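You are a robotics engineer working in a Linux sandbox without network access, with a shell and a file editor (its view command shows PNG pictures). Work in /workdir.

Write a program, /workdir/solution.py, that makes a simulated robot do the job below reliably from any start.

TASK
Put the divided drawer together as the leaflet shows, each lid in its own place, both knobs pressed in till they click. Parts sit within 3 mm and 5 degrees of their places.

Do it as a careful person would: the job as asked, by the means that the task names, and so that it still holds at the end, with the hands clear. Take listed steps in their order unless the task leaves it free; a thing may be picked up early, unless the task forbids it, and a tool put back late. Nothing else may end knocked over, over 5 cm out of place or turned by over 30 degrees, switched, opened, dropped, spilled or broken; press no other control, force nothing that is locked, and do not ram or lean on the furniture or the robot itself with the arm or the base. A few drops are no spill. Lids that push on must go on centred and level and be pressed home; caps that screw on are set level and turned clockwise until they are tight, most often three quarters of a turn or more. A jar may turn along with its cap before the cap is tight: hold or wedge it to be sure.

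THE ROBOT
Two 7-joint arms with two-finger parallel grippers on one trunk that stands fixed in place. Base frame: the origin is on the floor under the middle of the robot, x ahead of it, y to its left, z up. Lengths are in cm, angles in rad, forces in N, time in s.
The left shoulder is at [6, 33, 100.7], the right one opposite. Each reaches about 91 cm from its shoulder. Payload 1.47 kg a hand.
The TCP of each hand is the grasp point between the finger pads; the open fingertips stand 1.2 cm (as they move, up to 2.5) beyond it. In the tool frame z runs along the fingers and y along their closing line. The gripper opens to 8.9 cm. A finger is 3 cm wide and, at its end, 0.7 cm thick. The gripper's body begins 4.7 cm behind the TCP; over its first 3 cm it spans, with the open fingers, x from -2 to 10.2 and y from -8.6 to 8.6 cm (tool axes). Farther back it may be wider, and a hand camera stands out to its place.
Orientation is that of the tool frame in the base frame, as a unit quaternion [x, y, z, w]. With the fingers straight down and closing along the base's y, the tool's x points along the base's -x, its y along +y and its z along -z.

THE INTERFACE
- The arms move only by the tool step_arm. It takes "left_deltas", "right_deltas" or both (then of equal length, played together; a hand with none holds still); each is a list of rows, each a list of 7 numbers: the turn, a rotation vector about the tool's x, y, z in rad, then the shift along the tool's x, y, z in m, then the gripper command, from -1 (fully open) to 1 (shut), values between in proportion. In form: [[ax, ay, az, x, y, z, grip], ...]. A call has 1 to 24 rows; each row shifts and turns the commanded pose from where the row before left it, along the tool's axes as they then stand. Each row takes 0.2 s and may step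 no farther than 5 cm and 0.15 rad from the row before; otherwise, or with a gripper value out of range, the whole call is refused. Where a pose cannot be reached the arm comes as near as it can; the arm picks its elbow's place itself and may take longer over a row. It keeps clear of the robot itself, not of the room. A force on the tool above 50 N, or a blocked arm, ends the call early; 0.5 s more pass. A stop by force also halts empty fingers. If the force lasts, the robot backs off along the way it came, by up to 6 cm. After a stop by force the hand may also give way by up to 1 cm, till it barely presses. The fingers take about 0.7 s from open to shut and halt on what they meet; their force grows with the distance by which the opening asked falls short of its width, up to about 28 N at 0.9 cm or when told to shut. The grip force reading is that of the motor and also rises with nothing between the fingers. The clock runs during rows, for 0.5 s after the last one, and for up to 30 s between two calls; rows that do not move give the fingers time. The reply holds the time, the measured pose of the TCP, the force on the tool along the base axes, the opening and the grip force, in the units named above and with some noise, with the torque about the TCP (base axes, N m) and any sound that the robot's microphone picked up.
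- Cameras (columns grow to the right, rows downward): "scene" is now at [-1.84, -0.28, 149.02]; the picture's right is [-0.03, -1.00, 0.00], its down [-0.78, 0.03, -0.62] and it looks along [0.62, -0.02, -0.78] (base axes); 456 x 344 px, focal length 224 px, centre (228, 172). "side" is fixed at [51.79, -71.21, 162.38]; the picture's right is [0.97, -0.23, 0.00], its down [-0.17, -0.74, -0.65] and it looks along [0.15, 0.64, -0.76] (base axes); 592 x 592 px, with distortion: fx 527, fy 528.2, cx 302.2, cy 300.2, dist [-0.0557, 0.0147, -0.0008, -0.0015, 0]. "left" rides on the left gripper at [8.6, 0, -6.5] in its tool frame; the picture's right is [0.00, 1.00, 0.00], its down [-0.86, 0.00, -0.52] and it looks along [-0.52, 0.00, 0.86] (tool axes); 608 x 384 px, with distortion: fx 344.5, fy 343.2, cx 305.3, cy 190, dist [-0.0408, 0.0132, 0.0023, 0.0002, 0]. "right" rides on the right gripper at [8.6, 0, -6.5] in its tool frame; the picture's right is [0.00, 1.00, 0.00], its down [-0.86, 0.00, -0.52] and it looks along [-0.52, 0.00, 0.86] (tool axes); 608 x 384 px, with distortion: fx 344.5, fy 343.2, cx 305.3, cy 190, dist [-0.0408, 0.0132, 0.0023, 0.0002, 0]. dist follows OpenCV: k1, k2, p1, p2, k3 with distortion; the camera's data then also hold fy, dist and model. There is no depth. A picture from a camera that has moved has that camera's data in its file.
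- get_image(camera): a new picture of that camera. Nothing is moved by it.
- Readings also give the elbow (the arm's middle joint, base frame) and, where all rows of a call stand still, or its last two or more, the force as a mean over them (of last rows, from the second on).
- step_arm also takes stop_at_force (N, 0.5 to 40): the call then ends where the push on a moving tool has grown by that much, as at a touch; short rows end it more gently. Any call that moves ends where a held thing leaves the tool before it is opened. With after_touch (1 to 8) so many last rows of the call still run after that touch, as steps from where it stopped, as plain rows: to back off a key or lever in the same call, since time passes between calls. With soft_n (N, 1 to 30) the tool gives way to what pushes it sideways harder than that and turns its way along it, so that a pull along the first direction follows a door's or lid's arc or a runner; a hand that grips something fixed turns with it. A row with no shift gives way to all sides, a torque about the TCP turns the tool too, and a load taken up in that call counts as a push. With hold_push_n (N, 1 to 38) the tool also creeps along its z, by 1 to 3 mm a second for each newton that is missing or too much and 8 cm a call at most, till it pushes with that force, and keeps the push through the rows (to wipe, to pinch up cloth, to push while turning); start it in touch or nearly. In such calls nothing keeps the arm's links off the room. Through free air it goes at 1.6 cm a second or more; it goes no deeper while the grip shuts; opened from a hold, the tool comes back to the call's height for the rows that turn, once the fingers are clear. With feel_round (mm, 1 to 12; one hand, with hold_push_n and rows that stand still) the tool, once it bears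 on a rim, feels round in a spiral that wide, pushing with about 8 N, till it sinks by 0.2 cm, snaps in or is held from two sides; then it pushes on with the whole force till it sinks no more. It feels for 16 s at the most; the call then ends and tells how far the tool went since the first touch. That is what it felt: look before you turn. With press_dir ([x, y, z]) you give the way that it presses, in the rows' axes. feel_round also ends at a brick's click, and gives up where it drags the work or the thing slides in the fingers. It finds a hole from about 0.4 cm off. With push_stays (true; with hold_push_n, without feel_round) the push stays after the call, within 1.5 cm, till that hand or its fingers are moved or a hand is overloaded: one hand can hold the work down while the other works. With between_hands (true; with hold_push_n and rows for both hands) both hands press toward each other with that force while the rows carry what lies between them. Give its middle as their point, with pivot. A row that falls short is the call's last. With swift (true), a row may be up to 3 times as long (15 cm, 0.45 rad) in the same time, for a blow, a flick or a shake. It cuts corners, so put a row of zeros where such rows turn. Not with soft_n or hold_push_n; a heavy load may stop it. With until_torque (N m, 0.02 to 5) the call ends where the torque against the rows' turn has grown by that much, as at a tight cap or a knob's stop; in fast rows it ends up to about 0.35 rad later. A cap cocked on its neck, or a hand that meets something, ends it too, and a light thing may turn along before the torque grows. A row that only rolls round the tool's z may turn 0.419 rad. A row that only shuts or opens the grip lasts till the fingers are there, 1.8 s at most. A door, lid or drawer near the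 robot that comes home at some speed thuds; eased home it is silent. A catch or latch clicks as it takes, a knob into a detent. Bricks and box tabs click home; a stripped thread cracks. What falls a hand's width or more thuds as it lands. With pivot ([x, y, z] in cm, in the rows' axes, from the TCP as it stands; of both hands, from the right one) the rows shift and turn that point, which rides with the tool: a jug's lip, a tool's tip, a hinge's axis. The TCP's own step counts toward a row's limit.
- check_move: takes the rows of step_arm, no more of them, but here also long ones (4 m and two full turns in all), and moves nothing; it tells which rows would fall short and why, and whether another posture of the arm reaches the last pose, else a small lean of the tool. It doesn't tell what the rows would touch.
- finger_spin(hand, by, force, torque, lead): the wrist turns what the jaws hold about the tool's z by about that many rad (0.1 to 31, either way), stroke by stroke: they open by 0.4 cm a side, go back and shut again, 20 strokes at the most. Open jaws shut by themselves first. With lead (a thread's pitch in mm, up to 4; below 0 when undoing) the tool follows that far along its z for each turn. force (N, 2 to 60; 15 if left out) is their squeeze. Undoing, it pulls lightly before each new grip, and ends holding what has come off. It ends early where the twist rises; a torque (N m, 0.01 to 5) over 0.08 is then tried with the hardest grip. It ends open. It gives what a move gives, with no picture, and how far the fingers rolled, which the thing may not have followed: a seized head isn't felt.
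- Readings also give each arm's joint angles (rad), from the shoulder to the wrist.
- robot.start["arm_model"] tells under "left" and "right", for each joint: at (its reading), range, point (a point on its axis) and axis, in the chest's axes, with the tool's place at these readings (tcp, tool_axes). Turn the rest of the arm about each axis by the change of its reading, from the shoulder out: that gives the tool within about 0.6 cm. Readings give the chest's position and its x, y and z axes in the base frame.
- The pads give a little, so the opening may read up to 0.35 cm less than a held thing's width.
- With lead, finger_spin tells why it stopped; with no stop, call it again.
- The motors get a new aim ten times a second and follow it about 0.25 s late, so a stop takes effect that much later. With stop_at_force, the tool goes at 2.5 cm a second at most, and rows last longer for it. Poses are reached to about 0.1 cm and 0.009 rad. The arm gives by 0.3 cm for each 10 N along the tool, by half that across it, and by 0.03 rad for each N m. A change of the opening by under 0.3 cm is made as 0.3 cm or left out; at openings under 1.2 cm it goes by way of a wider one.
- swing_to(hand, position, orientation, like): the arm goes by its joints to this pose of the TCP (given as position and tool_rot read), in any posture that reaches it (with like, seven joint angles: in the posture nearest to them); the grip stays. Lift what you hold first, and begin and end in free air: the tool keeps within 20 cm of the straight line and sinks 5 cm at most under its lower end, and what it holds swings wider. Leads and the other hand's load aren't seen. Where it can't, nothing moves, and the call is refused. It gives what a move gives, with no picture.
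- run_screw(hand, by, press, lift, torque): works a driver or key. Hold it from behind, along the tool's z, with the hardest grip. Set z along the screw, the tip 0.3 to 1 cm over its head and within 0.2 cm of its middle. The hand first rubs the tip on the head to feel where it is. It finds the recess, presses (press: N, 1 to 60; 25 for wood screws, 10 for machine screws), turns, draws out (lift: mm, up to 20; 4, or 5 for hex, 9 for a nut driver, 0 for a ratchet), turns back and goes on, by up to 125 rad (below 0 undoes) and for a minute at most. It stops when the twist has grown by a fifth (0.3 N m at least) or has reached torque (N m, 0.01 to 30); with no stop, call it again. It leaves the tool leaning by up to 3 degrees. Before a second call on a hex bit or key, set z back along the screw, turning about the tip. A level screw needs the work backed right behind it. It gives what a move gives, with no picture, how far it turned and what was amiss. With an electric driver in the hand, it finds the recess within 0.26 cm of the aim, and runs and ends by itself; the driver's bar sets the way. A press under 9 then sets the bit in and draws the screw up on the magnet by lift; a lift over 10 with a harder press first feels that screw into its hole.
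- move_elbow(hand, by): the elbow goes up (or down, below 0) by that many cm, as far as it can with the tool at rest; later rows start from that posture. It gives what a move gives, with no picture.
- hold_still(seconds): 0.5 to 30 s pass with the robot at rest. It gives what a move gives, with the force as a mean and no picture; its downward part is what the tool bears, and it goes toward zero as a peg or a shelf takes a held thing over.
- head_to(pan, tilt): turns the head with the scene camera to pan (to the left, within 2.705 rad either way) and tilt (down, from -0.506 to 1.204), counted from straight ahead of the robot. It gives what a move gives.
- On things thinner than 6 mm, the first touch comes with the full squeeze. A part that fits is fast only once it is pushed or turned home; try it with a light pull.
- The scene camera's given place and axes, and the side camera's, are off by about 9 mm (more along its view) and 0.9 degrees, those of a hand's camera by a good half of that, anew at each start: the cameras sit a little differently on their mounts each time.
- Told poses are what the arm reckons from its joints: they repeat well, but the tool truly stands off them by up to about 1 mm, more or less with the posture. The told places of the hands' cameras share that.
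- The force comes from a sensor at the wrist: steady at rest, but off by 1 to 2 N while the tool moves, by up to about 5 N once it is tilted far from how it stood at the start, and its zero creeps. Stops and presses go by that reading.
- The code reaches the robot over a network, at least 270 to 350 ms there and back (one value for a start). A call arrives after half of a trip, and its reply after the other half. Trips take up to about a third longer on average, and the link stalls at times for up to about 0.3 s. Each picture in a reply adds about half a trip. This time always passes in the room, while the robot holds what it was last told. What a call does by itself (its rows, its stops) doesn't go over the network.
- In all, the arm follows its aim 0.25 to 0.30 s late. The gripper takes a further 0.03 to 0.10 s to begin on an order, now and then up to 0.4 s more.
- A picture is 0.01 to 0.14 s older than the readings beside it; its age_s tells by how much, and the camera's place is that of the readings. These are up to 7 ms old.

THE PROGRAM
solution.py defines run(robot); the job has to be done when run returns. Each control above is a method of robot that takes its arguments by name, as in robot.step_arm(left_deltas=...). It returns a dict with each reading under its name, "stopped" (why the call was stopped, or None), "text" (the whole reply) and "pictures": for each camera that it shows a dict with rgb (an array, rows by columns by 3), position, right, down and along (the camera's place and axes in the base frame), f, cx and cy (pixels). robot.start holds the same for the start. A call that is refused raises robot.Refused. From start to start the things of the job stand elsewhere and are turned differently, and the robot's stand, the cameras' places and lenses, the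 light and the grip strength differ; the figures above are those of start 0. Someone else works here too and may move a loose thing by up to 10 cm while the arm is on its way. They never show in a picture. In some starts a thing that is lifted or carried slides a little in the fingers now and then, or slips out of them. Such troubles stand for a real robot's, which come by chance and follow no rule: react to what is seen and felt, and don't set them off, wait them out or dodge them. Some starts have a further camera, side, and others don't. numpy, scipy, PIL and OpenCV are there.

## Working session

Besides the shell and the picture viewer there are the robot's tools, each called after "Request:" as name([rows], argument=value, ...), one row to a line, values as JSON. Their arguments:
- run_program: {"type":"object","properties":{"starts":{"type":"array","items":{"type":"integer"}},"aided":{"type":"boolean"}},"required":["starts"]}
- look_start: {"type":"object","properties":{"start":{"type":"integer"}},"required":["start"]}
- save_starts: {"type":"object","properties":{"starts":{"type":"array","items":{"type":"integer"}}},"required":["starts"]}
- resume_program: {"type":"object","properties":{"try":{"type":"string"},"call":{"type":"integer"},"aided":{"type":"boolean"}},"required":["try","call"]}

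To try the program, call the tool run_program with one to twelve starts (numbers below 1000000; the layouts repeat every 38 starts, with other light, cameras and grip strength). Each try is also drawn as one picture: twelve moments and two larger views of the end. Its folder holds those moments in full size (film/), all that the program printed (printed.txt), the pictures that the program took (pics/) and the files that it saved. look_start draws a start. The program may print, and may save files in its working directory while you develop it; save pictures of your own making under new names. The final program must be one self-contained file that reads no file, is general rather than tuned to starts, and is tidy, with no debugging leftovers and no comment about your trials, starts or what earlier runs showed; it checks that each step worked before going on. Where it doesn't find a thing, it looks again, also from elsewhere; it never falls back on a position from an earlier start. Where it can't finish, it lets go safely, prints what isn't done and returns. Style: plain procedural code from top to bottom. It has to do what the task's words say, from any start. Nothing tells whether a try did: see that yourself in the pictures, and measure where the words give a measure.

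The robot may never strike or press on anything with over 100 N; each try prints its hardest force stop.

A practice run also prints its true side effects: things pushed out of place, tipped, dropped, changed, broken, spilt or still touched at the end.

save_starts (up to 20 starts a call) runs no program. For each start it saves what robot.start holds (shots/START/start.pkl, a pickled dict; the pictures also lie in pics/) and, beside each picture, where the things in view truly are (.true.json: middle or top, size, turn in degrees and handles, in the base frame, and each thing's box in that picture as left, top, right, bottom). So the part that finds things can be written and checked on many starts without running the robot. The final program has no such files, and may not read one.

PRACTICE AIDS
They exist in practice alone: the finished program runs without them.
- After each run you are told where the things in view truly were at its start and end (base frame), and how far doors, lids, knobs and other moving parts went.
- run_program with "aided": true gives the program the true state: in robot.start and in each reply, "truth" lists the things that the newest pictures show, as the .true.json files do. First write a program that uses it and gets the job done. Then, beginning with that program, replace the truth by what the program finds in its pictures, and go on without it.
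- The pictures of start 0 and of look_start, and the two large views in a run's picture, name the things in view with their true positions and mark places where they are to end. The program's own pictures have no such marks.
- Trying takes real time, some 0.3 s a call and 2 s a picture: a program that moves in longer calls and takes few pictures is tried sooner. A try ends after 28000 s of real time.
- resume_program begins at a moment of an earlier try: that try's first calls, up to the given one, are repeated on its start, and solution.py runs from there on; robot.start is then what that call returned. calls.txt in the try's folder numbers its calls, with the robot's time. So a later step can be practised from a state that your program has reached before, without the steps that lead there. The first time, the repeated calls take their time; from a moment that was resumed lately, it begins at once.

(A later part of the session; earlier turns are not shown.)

```bash
cd /workdir && cat src/50_survey.py; cat dev/hook.py dev/build.sh dev/l.sh dev/r0.py
```

```text
# ---------------------------------------------------------------- finding things

RACKS = dict(left=(6.9, [("left side", -9.5, 0), ("long divider 1", -5, 0), ("long divider 2", -0.5, 0),
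                         ("back", 4, 180), ("front", 9, 0)]),
             right=(6.05, [("right side", 9, 0)] + [(f"short divider {k + 1}", 4.5 - 4.5 * k, 0) for k in range(4)]))
RACK_FLOOR = 0.6
KNOBS = ("left knob", "right knob")
LID_COLOURS = {"walnut lid": (0.45, 0.7), "maple lid": (0.05, 1.7), "cherry lid": (1.4, 1.0)}
ON_TABLE = [1.0, 1.0, 0.03, 0.1, 0.1, 5.0]


def make_models():
    models = {"bottom": bottom_model(), "left side": side_model(-1), "right side": side_model(1),
              "back": back_model(), "front": front_model(), "lid": lid_model(), "knob": knob_model(),
              "long divider": divider_model(26.1, COLUMNS, True), "short divider": divider_model(15.7, ROWS, False),
              "holder": holder_model(), "leaflet": leaflet_model()}
    models["lid"]["main"] = models["holder"]["main"] = 1
    return models


def model_for(name):
    return next(model for kind, model in job.models.items() if kind in name)


def add(name, T, parent=None, model=None):
    job.things[name] = body(name, model or model_for(name), T, parent)
    return job.things[name]


def riders(thing):
    return [other for other in job.things.values() if other["parent"] is thing]


def others(*things):
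    return [other for other in job.things.values() if all(other is not thing for thing in things)]


def thickness(model):
    return model["high"][1] - model["low"][1]


def rack_outlines(boards):
    return [(points, tangents, inside[:1]) for points, tangents, inside in
            (face_outline(board["model"], board["T"], 7) for board in boards)]


def find_rack(hand):
    """Finds the rack on the hand's side by the tops of its boards, in a view that shows them whole."""
    half, slots = RACKS[hand]
    rack = add(hand + " rack", np.eye(4), model=rack_model([(y, thickness(model_for(name))) for name, y, _ in slots], half))
    boards = [add(name, shift(0, y, RACK_FLOOR) @ turn(z=yaw), rack) for name, y, yaw in slots]
    for x, y in ((60, 32), (72, 32), (45, 32), (62, 50), (62, 15)):
        target = np.array([x, np.sign(SHOULDERS[hand][1]) * y, TABLE])
        for _ in range(3):
            rack["T"] = np.eye(4)
            found = [(view, *best) for view in look_at(hand, target, 46, lean=4) for best in
                     search(view, rack_outlines(boards), around(target, 26, TABLE, 0.3), np.arange(-6, 7, 1.5))]
            note("rack", hand, target, *[(f[1], tw(f[2])) for f in found])
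            if not found or found[0][1] < 0.6:
                break
            view, score, rack["T"] = found[0]
            if (np.abs(rack["T"][:3, 3] - target) < [4, 10, 1]).all() and score > 0.7:
                refine([view], boards, [(rack, [1, 1, 1, 0.5, 0.5, 2])], (5, 3))
                note("  fitted", tw(rack["T"]), [board["support"] for board in boards])
                return
            target = rack["T"][:3, 3]
    raise Setback(f"the {hand} rack was not found")


def find_leaflet():
    """The leaflet stands behind the racks, where the arms have to keep clear of it."""
    middle = np.mean([job.things[hand + " rack"]["T"][:3, 3] for hand in HANDS], 0)
    model = job.models["leaflet"]
    if job.busy:
        park(job.busy)
    outline = (model["points"][::12], model["tangents"][::12], np.zeros((0, 3)))
    spots = grid(middle[0] + np.array([6, 32]), middle[1] + np.array([-22, 22]), TABLE, 0.5)
    for pan, tilt in ((0, 0.75), (0.15, 0.6), (-0.15, 0.85)):
        job.reading = job.robot.head_to(pan=pan, tilt=tilt)
        picture = job.robot.get_image(camera="scene")["pictures"]["scene"]
        view = make_view(picture, body("mount", None, np.eye(4)), tools())
        for _, T in search(view, [outline], spots, np.arange(-24, 25, 3), count=3):
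            leaflet = body("leaflet", model, T)
            fit([view], [leaflet], [leaflet], [(leaflet, [1, 1, 1, 0.5, 0.5, 2])], (4, 3))
            note("leaflet", _, tw(leaflet["T"]), leaflet["support"])
            if leaflet["support"] > 0.5:
                add("leaflet", leaflet["T"])
                return
    raise Setback("the leaflet was not found")


def calibrate_with(hand, views, view):
    """Adds a view of the hand's rack to those that its camera's mount is fitted to, if it agrees with them."""
    mount, rack = job.mounts[hand], job.things[hand + " rack"]
    boards, tries = riders(rack), []
    spots, yaws = around(rack["T"][:3, 3], 2.4, rack["T"][2, 3], 0.12), heading(rack["T"]) + np.arange(-1.5, 2, 1)
    for _, T in [(0, rack["T"])] + search(view, rack_outlines(boards), spots, yaws, count=4, apart=0.4):
        view["error"]["T"] = inverse(view["told"]) @ rack["T"] @ inverse(T) @ view["told"]
        fit([view], boards, boards, [(view["error"], [1.0] * 6)], (6, 4, 3))
        tries.append((np.mean([board["support"] for board in boards]), view["error"]["T"]))
    view["support"], view["error"]["T"] = max(tries, key=lambda entry: entry[0])
    note("cal", hand, [t[0] for t in tries], tw(view["error"]["T"]))
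    if view["support"] > max([0.6] + [0.82 * other["support"] for other in views]):
        views.append(view)
        rack["rest"] = shift(*rack["T"][:2, 3], TABLE) @ turn(z=heading(rack["T"]))
        free = [(mount, [0.5] * 6), (rack, [2, 2, 0.05, 0.05, 0.05, 2])]
        fit(views, boards, boards, free + [(view["error"], [0.03] * 6) for view in views], (3, 2))


def calibrate(hand):
    """Finds how the camera truly sits on the hand, from views of its rack from several sides."""
    target, views = apply(job.things[hand + " rack"]["T"], [0, 0, 3]), []
    for away, yaw, lean, aside in ((30, 0, 0, 0), (28, 75, -15, 0), (26, 0, -20, 12), (27, -75, -15, 0), (27, 10, 15, -12),
                                   (28, -10, 5, 12), (26, 45, -5, -4), (32, -20, -10, 0)):
        for view in look_at(hand, target + [0, aside, 0], away, bearing(hand, target) + yaw, lean):
            calibrate_with(hand, views, view)
        if len(views) == 6:
            break
    note("mount", hand, tw(job.mounts[hand]["T"]), job.mounts[hand]["spread"], tw(job.things[hand + " rack"]["T"]))
    note("  errors", np.abs([tw(view["error"]["T"]) for view in views]).max(0))
    if len(views) < 3:
        raise Setback(f"the {hand} camera could not be calibrated")
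    del job.mounts[hand]["rest"]


def surroundings(view, thing):
    """The pixels of a ring on the table round the thing, as far as they are in sight."""
    low, high = thing["model"]["low"] - 1.5, thing["model"]["high"] + 1.5
    ring = grid((low[0], high[0]), (low[1], high[1]), 0, 0.4)
    ring = ring[((ring[:, :2] < low[:2] + 0.7) | (ring[:, :2] > high[:2] - 0.7)).any(1)]
    pixels = pixels_of(view, apply(thing["T"], ring))
    return pixels[sample(1 - covered_mask(view, others(thing)), pixels) > 0.5]


def lid_colour(view, lid, mat):
    """How red and how light the lid is against the mat's pixels."""
    plate = pixels_of(view, apply(lid["T"], box((-1.8, 1.8), (-1.8, 0, 1.8), [LID_TOP])))
    red, green, _ = np.median(sample(view["rgb"], plate), 0) / np.median(sample(view["rgb"], mat), 0)
    return np.array([2.5 * (red - green), green])


def spot_things(view, kind, centre, radius, but=None):
    """Things of a kind that lie on the mat near `centre`, besides those already known; the best first."""
    model, found = model_for(kind), []
    yaws = dict(lid=np.arange(0, 90, 7.5), bottom=np.arange(-90, 90, 2.0), holder=np.arange(-6, 7, 3.0))[kind]
    spots = around(centre, radius, TABLE, 0.25)
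    for score, T in search(view, [face_outline(model)], spots, yaws, others(but), 4 if kind == "lid" else 2):
        thing = body(kind, model, T)
        if score > 0.55:
            fit([view], [thing], [thing] + others(but), [(thing, ON_TABLE)], (5, 3, 2))
            ring = surroundings(view, thing)
            mat = ring[sample(wood_mask(view), ring) < 0.5] if len(ring) else ring
            note("spot", kind, round(score, 2), tw(thing["T"]), round(thing["support"], 2), thing["seen"], len(mat), len(ring))
            if score > 0.7 and thing["support"] > 0.6 and len(mat) > 0.65 * len(ring) + 10:
                thing["colour"] = lid_colour(view, thing, mat)
                found.append(thing)
    return found


def spot_loose(view, centre, radius):
    """Adds the bottom, the knobs' holder and the lids that the view shows and that are not yet known."""
    for kind in ("bottom", "holder"):
        if kind not in job.things:
            job.things.update({kind: thing for thing in spot_things(view, kind, centre, radius)[:1]})
    for lid in spot_things(view, "lid", centre, radius) if len(lids()) < 3 else []:
        job.things[f"lid {len(lids())}"] = lid


def lids():
    return [thing for name, thing in job.things.items() if "lid" in name]


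def name_lids():
    """Gives the three woods to the lids that match them best."""
    found = [job.things.pop(name) for name in list(job.things) if "lid" in name]
    note("colours", *[lid["colour"] for lid in found])
    best = min(itertools.permutations(found, 3), key=lambda order: sum(
        np.sum((lid["colour"] - colour) ** 2) for lid, colour in zip(order, LID_COLOURS.values())))
    for lid, name in zip(best, LID_COLOURS):
        lid["name"], job.things[name] = name, lid


def nearer_hand(point):
    return min(HANDS, key=lambda hand: np.linalg.norm(np.asarray(point) - SHOULDERS[hand]) + 20 * bool(held_by(hand)))


def table_views():
    """Looks over the table, a part at a time: yields each view and the point that it is aimed at."""
    left, right = (job.things[hand + " rack"]["T"][:3, 3] for hand in HANDS)
    middle = (left + right) / 2
    targets = [right + [-10, 0, 0], right + [2, -18, 0], right + [2, 16, 0], middle + [-2, 0, 0], middle + [-12, 8, 0],
               middle + [10, 6, 0], left + [-12, 0, 0], left + [0, 16, 0], right + [14, 0, 0]]
    for away, yaw in ((42, 0), (34, 50)):
        for target in targets:
            hand = nearer_hand(target)
            for view in look_at(hand, target, away, yaw):
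                yield view, target


def find_loose_parts():
    for view, target in table_views():
        spot_loose(view, target, 22)
        if "bottom" in job.things and "holder" in job.things and len(lids()) >= 3:
            for name, y in zip(KNOBS, (2.6, -2.6)):
                add(name, shift(-1.94, y, 2.74) @ turn(y=-6), job.things["holder"])
            return name_lids()
    raise Setback("the bottom, the knobs' holder or a lid was not found")


# ---- development hooks (not part of the final program)
import pickle, time, os
np.set_printoptions(precision=3, suppress=True, linewidth=200)
def tw(T):
    t = to_twist(T); return np.r_[t[:3], np.degrees(t[3:])]
DEV = dict(calls=0, t0=time.process_time())
def note(*a):
    print(f"[{DEV['calls']}]", *[round(float(x), 3) if isinstance(x, (float, np.floating)) else np.array(x) if isinstance(x, list) else x for x in a], file=DEV.get('out') or open('log.txt', 'a'))
class Counting:
    def __init__(s, r): s._r = r; s.start = r.start; s.Refused = r.Refused
    def __getattr__(s, n):
        f = getattr(s._r, n)
        def g(**k):
            DEV['calls'] += 1
            r = f(**k)
            if r.get('stopped'): note('STOP', n, r['stopped'][:150])
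            t = r.get('text', '')
            for h in HANDS:
                if (h + '_deltas' in k or k.get('hand') == h) and h + '_elbow' in r:
                    print(DEV['calls'], n, h, np.round(r[h + '_position']), np.round(r[h + '_joint angles'], 2), np.round(r[h + '_elbow']), file=open('joints.txt', 'a'))
            for l in t.split('\n'):
                if 'out of reach' in l or 'sound' in l.lower() or 'click' in l.lower() or 'thud' in l.lower() or 'heard' in l.lower(): note('SOUND', l[:200])
            return r
        return g
def things_state():
    return {n: (t['T'].copy(), t['parent']['name'] if isinstance(t['parent'], dict) else t['parent']) for n, t in job.things.items()}
_look = look
def dump_view(v):
    pickle.dump(dict(hand=v['hand'], told=v['told'], hands=v['hands'], mount=v['mount']['T'], error=v['error']['T'], opening=v['opening'], things=things_state()), open(f"view{v['n']:03d}.pkl", 'wb'))
def look(hand):
    v = _look(hand); v['n'] = DEV['calls']; v['opening'] = opening(hand)
    dump_view(v)
    return v
_refine = refine
def refine(views, *a, **k):
    r = _refine(views, *a, **k)
    for v in views:
        if 'n' in v: dump_view(v)
    return r
def checkpoint(name):
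    d = {k: v for k, v in job.__dict__.items() if k not in ('robot', 'reading', 'models', 'grippers')}
    pickle.dump((DEV['calls'], d), open(f'ck_{name}.pkl', 'wb')); note('CHECKPOINT', name, 'cpu', time.process_time() - DEV['t0'], 'robot time', job.reading['time_s'])
def restore(robot, path):
    begin(robot)
    n, d = pickle.load(open(path, 'rb')); job.__dict__.update(d); DEV['calls'] = n
    for t in job.things.values():
        if 'rack' not in t['name']: t['model'] = model_for(t['name'])
def show(*names):
    for n, t in job.things.items():
        if not names or n in names: note('   ', n, tw(place(t)), round(t.get('support', -1), 2))

_begin = begin
def begin(robot):
    _begin(robot if isinstance(robot, Counting) or not hasattr(robot, 'step_arm') else Counting(robot))
#!/bin/bash
# dev/build.sh tail.py  -> solution.py with dev hooks
cd /workdir; cat src/*.py dev/hook.py "$@" > solution.py; python3 -c "import ast;ast.parse(open('solution.py').read())"
#!/bin/bash
# dev/l.sh RUN [from-pattern]
f=$(ls -d /workdir/runs/$1* | head -1)/log.txt
sed -n "/${2:-.}/,\$p" $f | grep -v "spot\|cal \|as much as was asked" | sed 's/  */ /g; s/\[ /[/g' | cut -c1-170
```

```bash
cd /workdir && cat src/60_handling.py
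```

```text
# ---------------------------------------------------------------- taking and carrying

def nudge(hand, *offsets, pace=0.15, rest=2, **options):
    """Shifts the tool by each of the offsets (base axes) from where it is, whatever it bears on."""
    return move(hand, *[shift(*offset) @ tool(hand) for offset in offsets], pace=pace, rest=rest, **options)


def touch(hand, offset, push=3.0, pace=0.15):
    """Moves by the offset until something pushes back. Tells whether it did."""
    stopped = nudge(hand, offset, pace=pace, rest=0, stop_at_force=push)
    if stopped and "left the tool" in stopped:
        raise Setback("the part left the fingers")
    return bool(stopped)


def pinch(width, tips, yaw=0.0, tilt=0.0):
    """The tool's pose with the middle of its fingertips at `tips`."""
    return shift(*tips) @ pointing(yaw, tilt) @ shift(z=-fingertip(width))


def grasps_of(thing):
    """The width to grip, and ways to grip as (cost, tool pose in the thing's frame)."""
    model = thing["model"]
    if "lid" in thing["name"]:
        return PEG, [(tilt / 6 + 0.3 * (yaw % 90 > 0), turn(z=yaw) @ pinch(
            PEG, [0.025 * tilt, 0, LID_TOP + 0.25 + 1.55 * np.sin(np.radians(tilt))], 0, tilt))
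            for yaw in range(0, 360, 15) for tilt in (0, 10, 18, 26, 34, 42)]
    if "knob" in thing["name"]:
        return KNOB, [(tilt / 6 + abs(lean) / 20, turn(x=lean) @ pinch(KNOB, [-0.1, 0, 0], 0, tilt) @ shift(z=1.1))
                      for tilt in (6, 12, 20, 28) for lean in (0, 15, 30, -15)]
    width, top = thickness(model), model["high"][2]
    middle = (model["low"][0] + model["high"][0]) / 2 * ("side" in thing["name"])
    return width, [(abs(tilt) / 8 + abs(along) / 2 + 3.3 - depth,
                    pinch(width, [middle + along, 0, top - depth / 2], yaw, tilt) @ shift(z=depth / 2))
                   for yaw in (0, 180) for tilt in (0, 8, 15, 22, 30, -8, -15, -22, -30)
                   for along in (0, -2.5, 2.5) for depth in (3.3, 2.5, 1.8)]


def plan_grasp(thing, goals, rise):
    """The easiest (cost, hand, grasp, goal) that can take the thing, raise it and set it at one of the goals."""
    width, grasps = grasps_of(thing)
    here, options = place(thing), []
    for hand, (cost, grasp), goal in itertools.product(free_hands(), grasps, goals):
        spare = min(reach_left(hand, shift(z=z) @ T @ grasp) for T, z in ((here, 0), (here, 3), (goal, 0), (goal, rise)))
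        if spare > 0.4:
            cost += max(0, 3 - spare) + max(abs(roll(hand, T @ grasp)) for T in (here, goal)) / 120
            options.append((cost, hand, grasp, goal))
    for option in sorted(options, key=lambda option: option[0])[:150]:
        _, _, grasp, goal = option
        if room(here @ grasp, width + 1.6, [thing]) > 0.1 and room(goal @ grasp, width + 0.8, [thing]) > 0.08:
            return option
    return None


def play_of(thing):
    """How far a thing may be off along and about its own axes, where it rests or is held."""
    held = thing["parent"] in HANDS
    if "knob" in thing["name"]:
        return [0.15, 0.04, 0.02, 0.01, 3, 0.5] if held else [0.03, 0.03, 0.01, 0.01, 0.2, 0.3]
    if "lid" in thing["name"]:
        return [0.2, 0.2, 0.15, 1.5, 1.5, 5] if held else ON_TABLE
    if held:
        return [0.1, 0.04, 0.01, 0.03, 0.03, 0.03]
    return [0.4, 0.2, 0.05, 0.4, 0.1, 0.5]


def is_board(thing):
    return "lid" not in thing["name"] and "knob" not in thing["name"]


def level(T, z):
    return shift(T[0, 3], T[1, 3], z) @ turn(z=heading(T))


def centred(T, thing):
    """A pose in the tool's frame, as the flat pads square it up."""
    if "lid" not in thing["name"]:
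        across = T[:3, 1] * np.sign(T[1, 1])
        axis = np.cross(across, [0, 1, 0]) if is_board(thing) else np.cross(T[:3, 0], T[:3, 0] * [1, 0, 1])
        T = pose(rotation(axis) @ T[:3, :3], T[:3, 3])
    return shift(y=-T[1, 3]) @ T


def fit_in_hand(view, thing, starts):
    """The best (detail, pose in the tool's frame) that a held thing is fitted to from the given poses."""
    tries = [body(thing["name"], thing["model"], T, thing["parent"]) for T in starts]
    for copy in tries:
        fit([view], [copy], [copy], [(copy, [0.3, 0.04, 0.3, 0.03, 3, 0.1] if is_board(thing) else play_of(thing))], (9, 5, 3, 2))
    best = max(tries, key=lambda copy: copy["detail"] * min(copy["seen"], 50))
    return best["detail"], best["T"]


def has_slid(view, thing):
    """Compares a held thing with how it was last seen in the fingers, and follows it if it has slid."""
    quality, last = thing["seen in hand"] if is_board(thing) else (0.7, thing["T"])
    found, T = fit_in_hand(view, thing, [last])
    note("  in hand", quality, found, tw(inverse(last) @ T))
    if found < 0.8 * quality:
        slides = [shift(x, 0, z + 1) @ turn(y=pitch) @ shift(z=-1) @ last
                  for x in (-0.8, -0.4, 0, 0.4, 0.8) for z in (0, 0.5, 1.0) for pitch in (-12, -6, 0, 6, 12)]
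        better, other = fit_in_hand(view, thing, slides)
        note("  searched", better, tw(inverse(last) @ other))
        if better > found + 0.1:
            found, T = better, other
    if distance(T, last) < 0.2 and angle_between(T, last) < (0.8 if is_board(thing) else 4):
        return False
    note("SLID", thing["name"], tw(inverse(last) @ T))
    thing["T"], thing["seen in hand"] = T @ inverse(last) @ thing["T"], (quality, T)
    return True


def way_out(thing):
    """The shifts that free a thing from what holds it."""
    T = place(thing)
    if "knob" in thing["name"]:
        return [apply(turn(y=-3, z=heading(T)), [-2, 0, 0])]
    if "side" in thing["name"] and thing.get("astray"):
        outward = 1.2 * np.sign(thing["home"][1, 3]) * T[:3, 1]
        return [outward, outward + [0, 0, 2.4]]
    return [[0, 0, 2.4]]


def take(hand, thing, grasp):
    """Grips the thing, after a last look at it from just above."""
    width, stand = grasps_of(thing)[0], thing["parent"]
    set_opening(hand, OPEN)
    travel(hand, lifted(hand, shift(z=5) @ place(thing) @ grasp, 0))
    before = place(thing)
    free = [(thing, play_of(thing))]
    if stand is job.things["holder"]:
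        stand["rest"] = level(stand["T"], TABLE)
        free.append((stand, [1, 1, 0.01, 0.02, 0.02, 2]))
    refine([look(hand)], [mover for mover, _ in free], free, (8, 5, 3, 2))
    note("take", thing["name"], hand, tw(inverse(before) @ place(thing)), thing["support"], thing["detail"], thing["seen"])
    thing["missing"] = True
    if thing["support"] < 0.5:
        raise Setback(f"the {thing['name']} is not where it was")
    target, thing["origin"] = place(thing) @ grasp, (stand, thing["T"])
    set_opening(hand, width + 1.6)
    go(hand, target @ shift(z=-3.5), rest=1)
    if move(hand, target, pace=0.5, stop_at_force=6):
        move(hand, target @ shift(z=-4), pace=1)
        raise Setback(f"the fingers met something at the {thing['name']}")
    set_opening(hand, 0)
    play(hand, [], rest=2)
    note("gripped", opening(hand), job.reading[hand + "_grasp_force"], force(hand))
    if abs(opening(hand) - width) > 0.35:
        set_opening(hand, width + 1.6)
        move(hand, target @ shift(z=-4), pace=1)
        raise Setback(f"the fingers did not close on the {thing['name']}")
    thing["T"], thing["parent"] = centred(inverse(tool(hand)) @ place(thing), thing), hand
    if is_board(thing):
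        thing["seen in hand"] = fit_in_hand(look(hand), thing, [thing["T"]])
        note("  first", thing["seen in hand"][0], tw(inverse(thing["T"]) @ thing["seen in hand"][1]))
    way = way_out(thing)
    thing["missing"] = thing["astray"] = False
    thing.pop("rest", None)
    if nudge(hand, *way, pace=0.4, rest=0, stop_at_force=15):
        raise Setback(f"the {thing['name']} does not come free")


def let_go(hand, parent=None):
    """Opens the fingers a little and draws them back, clear of the thing."""
    thing = held_by(hand)
    thing["T"], thing["parent"] = (inverse(place(parent)) if parent else np.eye(4)) @ place(thing), parent
    set_opening(hand, grasps_of(thing)[0] + 0.9)
    back = tool(hand) @ shift(z=-5)
    if move(hand, back, pace=0.8):
        move(hand, back, pace=0.8)
    set_opening(hand, OPEN)


def is_same(found, thing):
    """Whether a lid that was spotted has the wood of this one."""
    return "lid" not in thing["name"] or min(lids(), key=lambda lid: np.linalg.norm(lid["colour"] - found["colour"])) is thing


def find_again(thing, kind):
    """Looks for a lid or the bottom where it last lay, and then all over the table."""
    last = place(thing)[:3, 3] * [1, 1, 0] + [0, 0, TABLE]
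    hand = job.busy if job.busy in free_hands() and np.linalg.norm(last - SHOULDERS[job.busy]) < 75 else nearer_hand(last)
    nearby = ((view, last) for yaw in (0, 45) for view in look_at(hand, last, 36, bearing(hand, last) / 2 + yaw))
    for view, target in itertools.chain(nearby, table_views()):
        found = [other for other in spot_things(view, kind, target, 18, thing) if is_same(other, thing)]
        if found:
            thing["T"], thing["parent"] = min(found, key=lambda other: distance(other["T"], place(thing)))["T"], None
            thing["missing"] = False
            return
    raise Setback(f"the {thing['name']} was not found")


# ---------------------------------------------------------------- step 1: the bottom

def drawer_site():
    """Where the drawer is built: between the knobs' holder and the left rack, with its front to the robot."""
    holder, rack = job.things["holder"], job.things["left rack"]
    left, right = rack["T"][1, 3] + rack["model"]["low"][1], holder["T"][1, 3] + holder["model"]["high"][1]
    return shift(holder["T"][0, 3] + 4.5, (left + right) / 2 + 0.3, TABLE)


def work_area():
    return body("work area", solid([box((-13, 20), (-15.3, 15.3), (0, 7))], spacing=1.0), drawer_site())


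def move_lid_aside(lid):
    """Sets a lid down on a free spot outside the work area, as near to the drawer as may be."""
    site, holder = drawer_site(), job.things["holder"]["T"]
    left, right = (job.things[hand + " rack"]["T"][1, 3] for hand in HANDS)
    spots = grid(holder[0, 3] + np.array([-1.5, 14]), (right - 21, left + 17.5), TABLE, 1.5)
    obstacles = others(lid) + [work_area()]
    for spot in sorted(spots, key=lambda spot: np.linalg.norm((spot - site[:3, 3]) * [2, 1, 0])):
        if gap(lid["model"], shift(*spot), obstacles) > 2.0:
            plan = plan_grasp(lid, [shift(*spot) @ turn(z=yaw) for yaw in (0, 90, 180, 270)], 3)
            if plan:
                break
    else:
        raise Setback(f"there is no room to set the {lid['name']} aside")
    _, hand, grasp, goal = plan
    note("aside", lid["name"], hand, tw(goal), plan[0])
    take(hand, lid, grasp)
    travel(hand, shift(z=0.8) @ goal @ inverse(lid["T"]))
    touch(hand, [0, 0, -1.3])
    let_go(hand)
    find_again(lid, "lid")


def bottom_fits(poses, margin=0.5):
    """Whether the bottom, led through the poses, stays on the mat and clear of everything else."""
    bottom = job.things["bottom"]
    edge, rest = drawer_site()[0, 3] - 10, others(bottom)
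    margin = min(margin, gap(bottom["model"], bottom["T"], rest) - 0.1)
    edge = min(edge, apply(bottom["T"], bottom["model"]["corners"])[:, 0].min() - 0.1)
    return all(apply(T, bottom["model"]["corners"])[:, 0].min() > edge and gap(bottom["model"], T, rest) > margin
               for T in reversed(poses))


def plan_stroke(poses, contacts, margin):
    """The easiest (hand, tool pose in the bottom's frame) among the contacts that can go through the poses."""
    options = []
    for hand, (cost, contact) in itertools.product(free_hands(), contacts):
        spare = min(reach_left(hand, T @ contact) for T in (poses[0], poses[-1], shift(z=3) @ poses[0]))
        if spare > 0.8:
            options.append((cost + max(0, 4 - spare) + 0.5 * (hand != job.busy), hand, contact))
    for _, hand, contact in sorted(options, key=lambda option: option[0])[:12]:
        if all(gap(gripper_at(OPEN), T @ contact, others(job.things["bottom"])) > margin for T in poses[::2] + poses[-1:]):
            return hand, contact
    return None


def plan_drag(goal):
    """A drag of the bottom in a straight line, with the open fingers pressed on its top."""
    start = job.things["bottom"]["T"]
    poses = [start] + line(start, pose(start[:3, :3], goal), 2.0)
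    contacts = [(tilt / 8 + np.hypot(x, y) / 4 + abs(wrap(yaw)) / 90, shift(x, y) @ turn(z=yaw - heading(start)) @
                 pinch(OPEN, [0, 0, FLOOR + 1.55 * np.sin(np.radians(tilt))], 0, tilt))
                for x, y in ((0, 0), (0, 6), (0, -6)) for yaw in range(-90, 91, 30) for tilt in (0, 12, 24, 36)]
    stroke = bottom_fits(poses, 0.2) and plan_stroke(poses, contacts, 0.5)
    return stroke and (*stroke, poses)


def plan_turn(start, angle):
    """A turn of the bottom, with the open fingers pushing near one end of a long edge."""
    for side in (1, -1):
        pivot = shift(y=-21 * side * np.sign(angle))
        poses = [start @ pivot @ turn(z=a) @ inverse(pivot) for a in np.linspace(0, angle, int(abs(angle) / 2.5) + 2)]
        tips = [side * (BOTTOM_HALF[0] + 1.5), 7 * side * np.sign(angle), 0.35]
        contacts = [(0, pinch(OPEN, tips, yaw)) for yaw in (0, 180)]
        stroke = plan_stroke([start @ shift(x=0.7 * side)] + poses, contacts, 0.4)
        if stroke and bottom_fits(poses[::2] + poses[-1:]):
            yield (*stroke, [start @ shift(x=0.7 * side)] + poses)


def drag_bottom(hand, contact, poses):
    travel(hand, shift(z=1) @ poses[0] @ contact, rest=0)
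    if not touch(hand, [0, 0, -1.6], 4, pace=0.2):
        raise Setback("the bottom is not where it was")
    play(hand, [], rest=3, hold_push_n=22)
    way = (poses[-1] - poses[0])[:3, 3]
    nudge(hand, way * (1 + 0.4 / np.linalg.norm(way)), pace=0.6, rest=1, hold_push_n=22)
    nudge(hand, [0, 0, 2], pace=0.7, rest=0)


def push_bottom(hand, contact, poses):
    travel(hand, shift(z=1.5) @ poses[0] @ contact, rest=0)
    if move(hand, poses[0] @ contact, pace=0.3, stop_at_force=4):
        raise Setback("the bottom is not where it was")
    move(hand, *[T @ contact for T in poses[1:]], pace=0.6, rest=1, stop_at_force=12)
    move(hand, poses[-1] @ inverse(poses[1]) @ poses[0] @ contact, shift(z=2) @ tool(hand), pace=0.7)


def next_stroke(site):
    """The next push or drag that brings the bottom nearer to the site."""
    start = job.things["bottom"]["T"]
    wanted = -wrap(heading(start), 180)
    if abs(wanted) > 2:
        middle = site[:3, 3] + [5, -1, 0]
        spots = sorted(around(middle, 6, TABLE, 2), key=lambda spot: np.linalg.norm(spot - start[:3, 3]))
        for most in (24, 16, 9, 5):
            angle = np.clip(wanted, -most, most)
            turns = list(plan_turn(start, angle)) or list(plan_turn(start, 0.65 * angle) if abs(angle) > 15 else [])
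            if turns:
                return push_bottom, min(turns, key=lambda stroke: np.linalg.norm(stroke[2][-1][:3, 3] - middle))
            for spot in spots:
                there = pose(start[:3, :3], spot)
                if distance(there, start) > 1.5 and bottom_fits([there], 1.0) and any(plan_turn(there, angle)):
                    drag = plan_drag(spot)
                    if drag:
                        return drag_bottom, drag
    else:
        for goal in (site[:3, 3], site[:3, 3] + [6, 0, 0], [start[0, 3], site[1, 3], TABLE]):
            drag = np.linalg.norm(goal - start[:3, 3]) > 0.3 and plan_drag(goal)
            if drag:
                return drag_bottom, drag
    raise Setback("the bottom is hemmed in")


def lay_bottom():
    """Brings the bottom to the site, square to the racks, since it is too wide to be lifted."""
    bottom, site = job.things["bottom"], drawer_site()
    for lid in lids():
        if lid.get("missing"):
            find_again(lid, "lid")
        if gap(lid["model"], lid["T"], [work_area()]) < 0.3:
            move_lid_aside(lid)
    for _ in range(24):
        find_again(bottom, "bottom")
        bottom["T"] = level(bottom["T"], TABLE) @ turn(z=wrap(heading(bottom["T"]), 180) - heading(bottom["T"]))
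        note("bottom at", tw(inverse(site) @ bottom["T"]), "cpu", time.process_time() - DEV["t0"])
        if abs(heading(bottom["T"])) < 2.5 and (np.abs(bottom["T"][:2, 3] - site[:2, 3]) < [0.8, 0.6]).all():
            bottom["home"] = np.eye(4)
            return
        stroke, plan = next_stroke(site)
        note("stroke", stroke.__name__, plan[0], tw(inverse(site) @ plan[2][-1]))
        stroke(*plan)
        bottom["T"] = plan[2][-1]
    raise Setback("the bottom could not be brought to its place")
```

```bash
cd /workdir && cat src/70_assembly.py src/90_run.py
```

```text
# ---------------------------------------------------------------- measuring the drawer
# A part that is in the drawer rides on the bottom, and has its "home" in the bottom's frame.

SIDES, ENDS = ("left side", "right side"), ("front", "back")
CLEAR = WALL_TOP + 1.6
RIMS = dict(back=[WALL_TOP], front=[TAIL_TOP, FLOOR], long=[WALL_TOP], short=[WALL_TOP, FLOOR + DIVIDER_HEIGHT])


def drawer_parts():
    return [job.things["bottom"]] + riders(job.things["bottom"])


def seat(home, host_names):
    """Where a part belongs, going by the parts that are to hold it."""
    hosts = [job.things[name] for name in host_names]
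    if len(hosts) == 1:
        return place(hosts[0]) @ inverse(hosts[0]["home"]) @ home
    spots = [[apply(inverse(host["home"]), home[:3, 3])[0], 0, host["model"]["high"][2]] for host in hosts]
    meant = np.array([apply(host["home"], spot) for host, spot in zip(hosts, spots)])
    found = np.array([apply(place(host), spot) for host, spot in zip(hosts, spots)])
    angles = [np.degrees(np.arctan2(*(pair[1] - pair[0])[1::-1])) for pair in (meant, found)]
    return shift(*found.mean(0)) @ turn(z=angles[1] - angles[0]) @ shift(*-meant.mean(0)) @ home


def drawer_play():
    bottom, *parts = drawer_parts()
    bottom["rest"] = level(bottom["T"], TABLE)
    return [(bottom, [0.5, 0.5, 0.15, 0.15, 0.15, 1.5])] + [(part, [0.12, 0.12, 0.02, 0.15, 0.05, 0.4]) for part in parts]


def drawer_support():
    parts = drawer_parts()
    return sum(part["support"] * part["seen"] for part in parts) / (sum(part["seen"] for part in parts) + 10)


def drawer_views(hand, away):
    """Looks at the drawer from one side after the other."""
    centre = apply(job.things["bottom"]["T"], [MIDDLE, 0, 4])
    for yaw, lean in ((0, -15), (50, 5), (-50, -20), (0, 15)):
        yield from look_at(hand, centre, away, bearing(hand, centre) / 2 + yaw, lean)


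def find_drawer():
    """Finds the drawer anew by the tops of its boards, in case it has been shifted."""
    bottom, *parts = drawer_parts()
    last, boards = level(bottom["T"], TABLE), [part for part in parts if is_board(part)]
    outlines = [face_outline(board["model"], board["home"], 8) for board in boards[:6]]
    outlines += [face_outline(bottom["model"])] * (len(boards) < 3)
    for view in drawer_views(nearer_hand(last[:3, 3]), 38):
        spots, yaws = around(last[:3, 3], 11, TABLE, 0.3), heading(last) + np.arange(-18, 19, 1.5)
        for _, bottom["T"] in search(view, outlines, spots, yaws, count=2):
            refine([view], drawer_parts(), drawer_play(), (6, 4, 3, 2))
            note("find drawer", _, tw(inverse(last) @ bottom["T"]), drawer_support())
            if drawer_support() > 0.7:
                return
        bottom["T"] = last
    raise Setback("the drawer was not found")


def sighting_pose(hand, target, spot):
    """A pose over the drawer, turned like the target, from which the camera sees the spot past the held part."""
    aside = np.sign(target[:3, 1] @ (SHOULDERS[hand] - target[:3, 3]))
    T = lifted(hand, target, CLEAR)
    eye, ray = apply(T, CAMERA_MOUNT[:3, 3]), T[:3, :3] @ [-0.4, -0.3 * aside, 1]
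    return lifted(hand, shift(*(spot - eye - ray * (spot - eye)[2] / ray[2])) @ T, CLEAR)


def sight(hand, goal, spots):
    """Measures the drawer and the held part together, with the tool turned as it will be at the goal.

    Most errors of the camera and the arm then cancel.
    """
    thing, views = held_by(hand), []
    spots = sorted(apply(goal, spots), key=lambda spot: np.linalg.norm(spot - tool(hand)[:3, 3]))
    for _ in range(8):
        travel(hand, sighting_pose(hand, goal @ inverse(thing["T"]), spots[len(views)]), CLEAR, rest=3)
        views.append(look(hand))
        if has_slid(views[-1], thing):
            views = []
        if len(views) == len(spots):
            break
    else:
        raise Setback(f"the {thing['name']} keeps sliding in the fingers")
    before = [part["T"] for part in drawer_parts() + [thing]]
    free = [(thing, play_of(thing)), (job.mounts[hand], [0.003] * 3 + [0.005, 0.005, 0.1])]
    refine(views, drawer_parts() + [thing], drawer_play() + free, (9, 5, 3, 2))
    note("  sight", drawer_support(), tw(inverse(before[0]) @ drawer_parts()[0]["T"]), "held", tw(inverse(before[-1]) @ thing["T"]), thing["support"])
    if drawer_support() < 0.55:
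        raise Setback("the drawer is not where it was")


def is_home(thing):
    """Whether the thing was seen with its top at its place in the drawer."""
    low, high = thing["model"]["low"], thing["model"]["high"]
    top = np.array([[low[0], 0, high[2]], [high[0], 0, high[2]]])
    off = np.abs(apply(inverse(thing["home"]) @ thing["T"], top) - top).max(0)
    note("  inspect", thing["name"], off, thing["support"], thing["seen"], drawer_support(), tw(job.things["bottom"]["T"]))
    return thing["support"] > 0.55 and (off < [0.9 if "knob" in thing["name"] else 0.33, 0.3, 0.27]).all()


def inspect(hand, thing):
    """Checks on a part that was just put in; if it is not at home, it counts as loose again."""
    views = []
    play_at_home = [0.3, 0.3, 0.3, 0.4, 1, 1] if is_board(thing) else [0.3, 0.3, 0.02, 0.3, 0.3, 2]
    thing["rest"] = thing["home"]
    for view in itertools.islice(drawer_views(hand, 30), 3):
        views.append(view)
        thing["T"] = thing["home"]
        free = [entry for entry in drawer_play() if entry[0] is not thing] + [(thing, play_at_home)]
        refine(views, drawer_parts(), free, (9, 5, 3, 2))
        if is_home(thing):
            return
    del thing["rest"]
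    thing["T"], thing["parent"], thing["astray"], thing["missing"] = place(thing), None, True, thing["support"] < 0.55
    raise Setback(f"the {thing['name']} does not sit in its place")


# ---------------------------------------------------------------- closing the joints

def load(hand):
    """The force and the torque (N cm) on the tool, along the base's axes."""
    return np.r_[force(hand), 100 * np.array(job.reading[hand + "_wrist_torque"])]


def slide_on(hand, goal):
    """Stands a side on the table next to the bottom and slides its groove over the bottom's tongue."""
    thing = held_by(hand)
    inward = -np.sign(thing["home"][1, 3]) * goal[:3, 1] * [1, 1, 0]
    target = goal @ shift(x=-0.1) @ inverse(thing["T"])
    travel(hand, shift(*(-0.9 * inward + [0, 0, 0.5])) @ target, CLEAR)
    if not touch(hand, [0, 0, -1.2], 7) or abs(tool(hand)[2, 3] - target[2, 3]) > 0.35:
        raise Setback(f"the {thing['name']} does not stand on the table")
    note("  on table", tw(inverse(target) @ tool(hand)), load(hand))
    nudge(hand, 1.2 * inward, 1.0 * inward, pace=0.12)
    note("  slid", tw(inverse(target) @ tool(hand)), load(hand))


def sweep(hand, goal, push, tries):
    """Rubs a board that rests on a rim to and fro, across and then along, so that it drops in.

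    If it bears on one end only, that end is swung about the other one.
    """
    start, half, width = tool(hand), held_by(hand)["model"]["high"][0], 0.24 + 0.07 * tries
    bears = apply(inverse(goal), start[:3, 3])[0] - push[3:] @ goal[:3, 1] / max(push[2], 1.0)
    note("    bears", bears)
    if abs(bears) > 0.45 * half:
        pivot = goal @ shift(x=-np.sign(bears) * half)
        across = [pivot @ turn(z=np.degrees(side * width / (2 * half))) @ inverse(pivot) @ start for side in (1, -1)]
    else:
        across = [shift(*(side * width * goal[:3, 1])) @ start for side in (1, -1)]
    along = [shift(*(side * width * goal[:3, 0])) @ start for side in (1, -1)]
    if tries % 3 == 2:
        way = [start, across[0], along[0], across[1], along[1], across[0], start]
    else:
        way = [start, across[0], start, across[1], start, along[0], start, along[1], start]
    play(hand, [between(a, b, share) for a, b in zip(way, way[1:]) for share in (0.5, 1)], rest=3)


def slide_down(hand, goal):
    """Lowers a board into its grooves, in short steps where its foot passes a rim.

    A few newtons on one end would turn a long board in the fingers, so each step is felt at rest.
    """
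    thing = held_by(hand)
    target = goal @ inverse(thing["T"])
    rises = [rim - thing["home"][2, 3] for rim in RIMS[thing["name"].split()[0]]]
    if thing["name"] == "front":
        above = shift(*(-0.25 * goal[:3, 1])) @ target
        travel(hand, shift(z=WALL_TOP + 0.4) @ above, CLEAR, rest=0)
        go(hand, shift(z=rises[0] + 0.3) @ above, shift(z=rises[0] + 0.3) @ target, pace=0.2, rest=3, stop_at_force=6)
    else:
        travel(hand, shift(z=rises[0] + 0.3) @ target, CLEAR, rest=3)
    note("  over", tw(inverse(goal) @ place(thing)))
    free, stuck_at, tries = load(hand), np.inf, 0
    for _ in range(60):
        height, push = tool(hand)[2, 3] - target[2, 3], load(hand) - free
        if push[2] > 2 or np.linalg.norm(push[3:5]) > 14: note("  step", tw(inverse(goal) @ place(thing)), push)
        if push[2] < 3.5 and np.linalg.norm(push[3:5]) < 17:
            rise = max([rise for rise in rises if rise < height + 0.6] + [0])
            if height > rise + 0.6:
                touch(hand, [0, 0, rise + 0.3 - height], 5, pace=0.25)
                play(hand, [], rest=2)
            else:
                nudge(hand, [0, 0, -0.17], rest=3)
        elif height < 0.3:
            return
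        else:
            tries, stuck_at = tries + 1 if stuck_at - height < 0.3 else 0, height
            if tries == 6:
                break
            sweep(hand, goal, push, tries)
    raise Setback(f"the {thing['name']} does not go down its grooves")


def set_lid(hand, goal):
    thing = held_by(hand)
    target = goal @ inverse(thing["T"])
    travel(hand, shift(z=1.3) @ target, CLEAR)
    if not touch(hand, [0, 0, -1.9], 5) or tool(hand)[2, 3] > target[2, 3] + 0.3:
        raise Setback(f"the {thing['name']} does not go into its cell")
    note("  lid", tw(inverse(goal) @ place(thing)), load(hand))


def set_knob(hand, goal):
    """Slips a knob's peg into its hole; it goes in more easily than the drawer slides on the table.

    The last push shifts the drawer a little, which also brings the front up against the bottom.
    """
    knob, inward = held_by(hand), goal[:3, 0]
    knob["tries"] = knob.get("tries", -1) + 1
    aim = [(0, 0), (0, 0.17), (0, -0.17), (0.17, 0), (-0.17, 0)][knob["tries"] % 5]
    target = goal @ shift(0, *aim) @ inverse(knob["T"])
    travel(hand, shift(*(-2.0 * inward)) @ target, CLEAR)
    go(hand, shift(*(-1.45 * inward)) @ target, pace=0.2, rest=3)
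    free, pushes = force(hand), []
    for depth in (-0.95, -0.7, -0.45, 0.4):
        move(hand, shift(*(depth * inward)) @ target, pace=0.12, rest=3)
        pushes.append((free - force(hand)) @ inward)
        note("  knob", tw(inverse(goal) @ place(knob)), force(hand) - free)
        if len(pushes) == 3 and min(pushes[1:]) > 1.9:
            break
    if len(pushes) == 3 or pushes[3] < min(pushes[1:3]) + 1.0:
        nudge(hand, -2.2 * inward, pace=0.3, rest=0)
        raise Setback(f"the {knob['name']} misses its hole")
    job.things["bottom"]["T"] = shift(*(0.3 * inward)) @ job.things["bottom"]["T"]


def press_knob(knob):
    """Squeezes a knob till it clicks, with one finger on its head and the other inside the drawer.

    The fingers close a little behind its middle, so that they never draw the front off the bottom.
    """
    span = KNOB_COLLAR - KNOB_END + FRONT_WALL
    tips = apply(seat(knob["home"], ["front"]), [KNOB_END + span / 2 + 0.25, 0, -1.0])
    yaw = heading(job.things["bottom"]["T"])
    hand, target = max(((hand, pinch(span, tips, yaw + side)) for hand in free_hands() for side in (90, -90)),
                       key=lambda option: min(reach_left(*option), 8) + (option[0] == job.busy))
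    set_opening(hand, span + 2.6)
    travel(hand, target)
    heard = []
    for width in (span + 0.8, span + 0.3, 0):
        set_opening(hand, width)
        heard.append(job.reading.get("heard"))
        play(hand, [], rest=3)
        heard.append(job.reading.get("heard"))
        note("  squeeze", width, opening(hand), job.reading[hand + "_grasp_force"], force(hand), str(heard))
    set_opening(hand, span + 1.4)
    nudge(hand, [0, 0, 6], pace=1, rest=0)
    set_opening(hand, OPEN)
    if not any(sound in str(heard) for sound in ("snap", "click")):
        raise Setback(f"the {knob['name']} has not clicked")


# ---------------------------------------------------------------- putting the parts in

def steps():
    """The leaflet's steps 2 to 8: the parts, their homes in the drawer and the parts that hold them."""
    yield ["left side"], [shift(MIDDLE, (INNER_WIDTH + WALL) / 2)], ["bottom"]
    yield ["right side"], [shift(MIDDLE, -(INNER_WIDTH + WALL) / 2)], ["bottom"]
    yield ["back"], [shift(MIDDLE + (INNER_DEPTH + WALL) / 2, 0, FLOOR) @ turn(z=90)], SIDES
    yield ["front"], [shift(MIDDLE - (INNER_DEPTH + FRONT_WALL) / 2) @ turn(z=-90)], SIDES
    for _ in ROWS:
        yield (["long divider 1", "long divider 2"],
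               [shift(MIDDLE + x, 0, FLOOR) @ turn(z=yaw) for x in ROWS for yaw in (90, -90)], SIDES)
    for _ in COLUMNS:
        yield ([f"short divider {k + 1}" for k in range(4)],
               [shift(MIDDLE, y, FLOOR) @ turn(z=yaw) for y in COLUMNS for yaw in (0, 180)], ENDS)
    for name, y in (("maple lid", 0), ("walnut lid", PITCH), ("cherry lid", -PITCH)):
        yield [name], [shift(MIDDLE, y, FLOOR + DIVIDER_HEIGHT - LID_PLUG) @ turn(z=yaw) for yaw in range(0, 360, 90)], SIDES
    face = MIDDLE - INNER_DEPTH / 2 - FRONT_WALL
    for _ in KNOBS:
        yield KNOBS, [shift(face - KNOB_COLLAR, y, HOLE_HEIGHT) for y in (PITCH, -PITCH)], ["front"]


def find_part(thing):
    if "lid" in thing["name"]:
        return find_again(thing, "lid")
    if thing["parent"] is None:
        raise Setback(f"the {thing['name']} is lost")


def fetch(things, homes, hosts):
    """Takes the handiest of the parts, and gives it the handiest of the homes that are still free."""
    homes = [home for home in homes if all(distance(home, part["home"]) > 1 for part in drawer_parts()[1:])]
    goals = [seat(home, hosts) for home in homes]
    things = [thing for thing in things if thing.get("astray") or thing.get("missing")] or things
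    for thing in things:
        if thing.get("missing"):
            find_part(thing)
    plans = [(plan, thing) for thing in things for plan in [plan_grasp(thing, goals, 7)] if plan]
    if not plans:
        if "lid" in things[0]["name"]:
            move_lid_aside(things[0])
        raise Setback(f"the {things[0]['name']} is out of reach")
    (_, hand, grasp, goal), thing = min(plans, key=lambda entry: entry[0][0])
    thing["home"] = next(home for home, other in zip(homes, goals) if other is goal)
    note("PUT", thing["name"], hand, _, tw(grasp), tw(thing["home"]))
    if job.busy == hand:
        park(hand)
    take(hand, thing, grasp)
    return thing


def put_in(names, homes, hosts):
    """Puts one of the named parts in its place and returns it. It may be in a hand from an earlier try."""
    bottom = job.things["bottom"]
    things = [job.things[name] for name in names if job.things[name]["parent"] is not bottom]
    thing = next((thing for thing in things if thing["parent"] in HANDS), None) or fetch(things, homes, hosts)
    hand, name, low, high = thing["parent"], thing["name"], thing["model"]["low"], thing["model"]["high"]
    if "side" in name:
        spots, close = [[0, 0, FLOOR]], slide_on
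    elif "lid" in name:
        spots, close = [[0, 0, 0]], set_lid
    elif "knob" in name:
        spots, close = [[KNOB_TIP, 0, WALL_TOP - HOLE_HEIGHT]], set_knob
    else:
        spots, close = [[low[0], 0, high[2]], [high[0], 0, high[2]]], slide_down
    sight(hand, seat(thing["home"], hosts), spots)
    close(hand, seat(thing["home"], hosts))
    let_go(hand, bottom)
    inspect(hand, thing)
    return thing


# ---------------------------------------------------------------- the job

def begin(robot):
    job.__dict__.clear()
    job.robot, job.reading, job.busy = robot, robot.start, None
    job.grips = {hand: -1.0 for hand in HANDS}
    job.mounts = {hand: dict(body("mount", None, np.eye(4)), rest=np.eye(4)) for hand in HANDS}
    job.offsets = {hand: [] for hand in HANDS}
    job.models, job.grippers, job.things = make_models(), {}, {}


def back_off():
    """Lifts the working hand slowly out of what it was doing, sees if it still holds its part, and parks it."""
    hand = job.busy
    if hand is None:
        return
    rise = TABLE + CLEAR - lowest(hand, tool(hand))
    if rise > 0:
        nudge(hand, [0, 0, rise], pace=0.5, rest=0, stop_at_force=20)
    thing = held_by(hand)
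    if thing and opening(hand) < 0.3:
        thing["T"], thing["parent"], thing["missing"] = level(place(thing), TABLE), None, True
    if not held_by(hand):
        set_opening(hand, OPEN)
    park(hand)


def recover():
    back_off()
    if "home" in job.things.get("bottom", {}):
        if len(drawer_parts()) > 1:
            find_drawer()
        else:
            lay_bottom()


def insist(step, *arguments):
    """Does a step; after a setback, backs off, finds the drawer anew and tries again."""
    for attempt in range(6):
        try:
            if attempt:
                recover()
            return step(*arguments)
        except Setback as setback:
            note("SETBACK", setback)
            trouble = setback
    raise trouble


def put_back(hand):
    """Returns a held part to where it was taken from."""
    thing = held_by(hand)
    stand, T = thing["origin"]
    target = (place(stand) if stand else np.eye(4)) @ T @ inverse(thing["T"])
    travel(hand, shift(*way_out(thing)[-1]) @ target)
    move(hand, target, pace=0.2, stop_at_force=6)
    let_go(hand)
    park(hand)


def give_up(trouble):
    bottom = job.things.get("bottom")
    left = [name for name, thing in job.things.items() if name not in ("bottom", "holder", "leaflet") and "rack" not in name
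            and (thing["parent"] is not bottom or bottom is None or "knob" in name and not thing.get("clicked"))]
    print(f"Not finished: {trouble}. Not in place: {', '.join(left) or 'all parts'}.")
    try:
        back_off()
        for hand in HANDS:
            if held_by(hand):
                put_back(hand)
    except (Setback, job.robot.Refused) as setback:
        print(f"The hands could not be cleared: {setback}.")


def build():
    for hand in HANDS:
        insist(unwind, hand)
    for hand in HANDS:
        insist(find_rack, hand)
    insist(find_leaflet)
    for hand in HANDS:
        insist(calibrate, hand)
    insist(find_loose_parts)
    checkpoint("survey")
    insist(lay_bottom)
    checkpoint("bottom")
    for step in steps():
        thing = insist(put_in, *step)
        if thing["name"] in KNOBS:
            insist(press_knob, thing)
            thing["clicked"] = True
        checkpoint(f"s{len(drawer_parts()) - 2}")
    insist(back_off)


def run(robot):
    begin(robot)
    try:
        build()
        print("The drawer is put together.")
    except (Setback, robot.Refused) as trouble:
        give_up(trouble)
```

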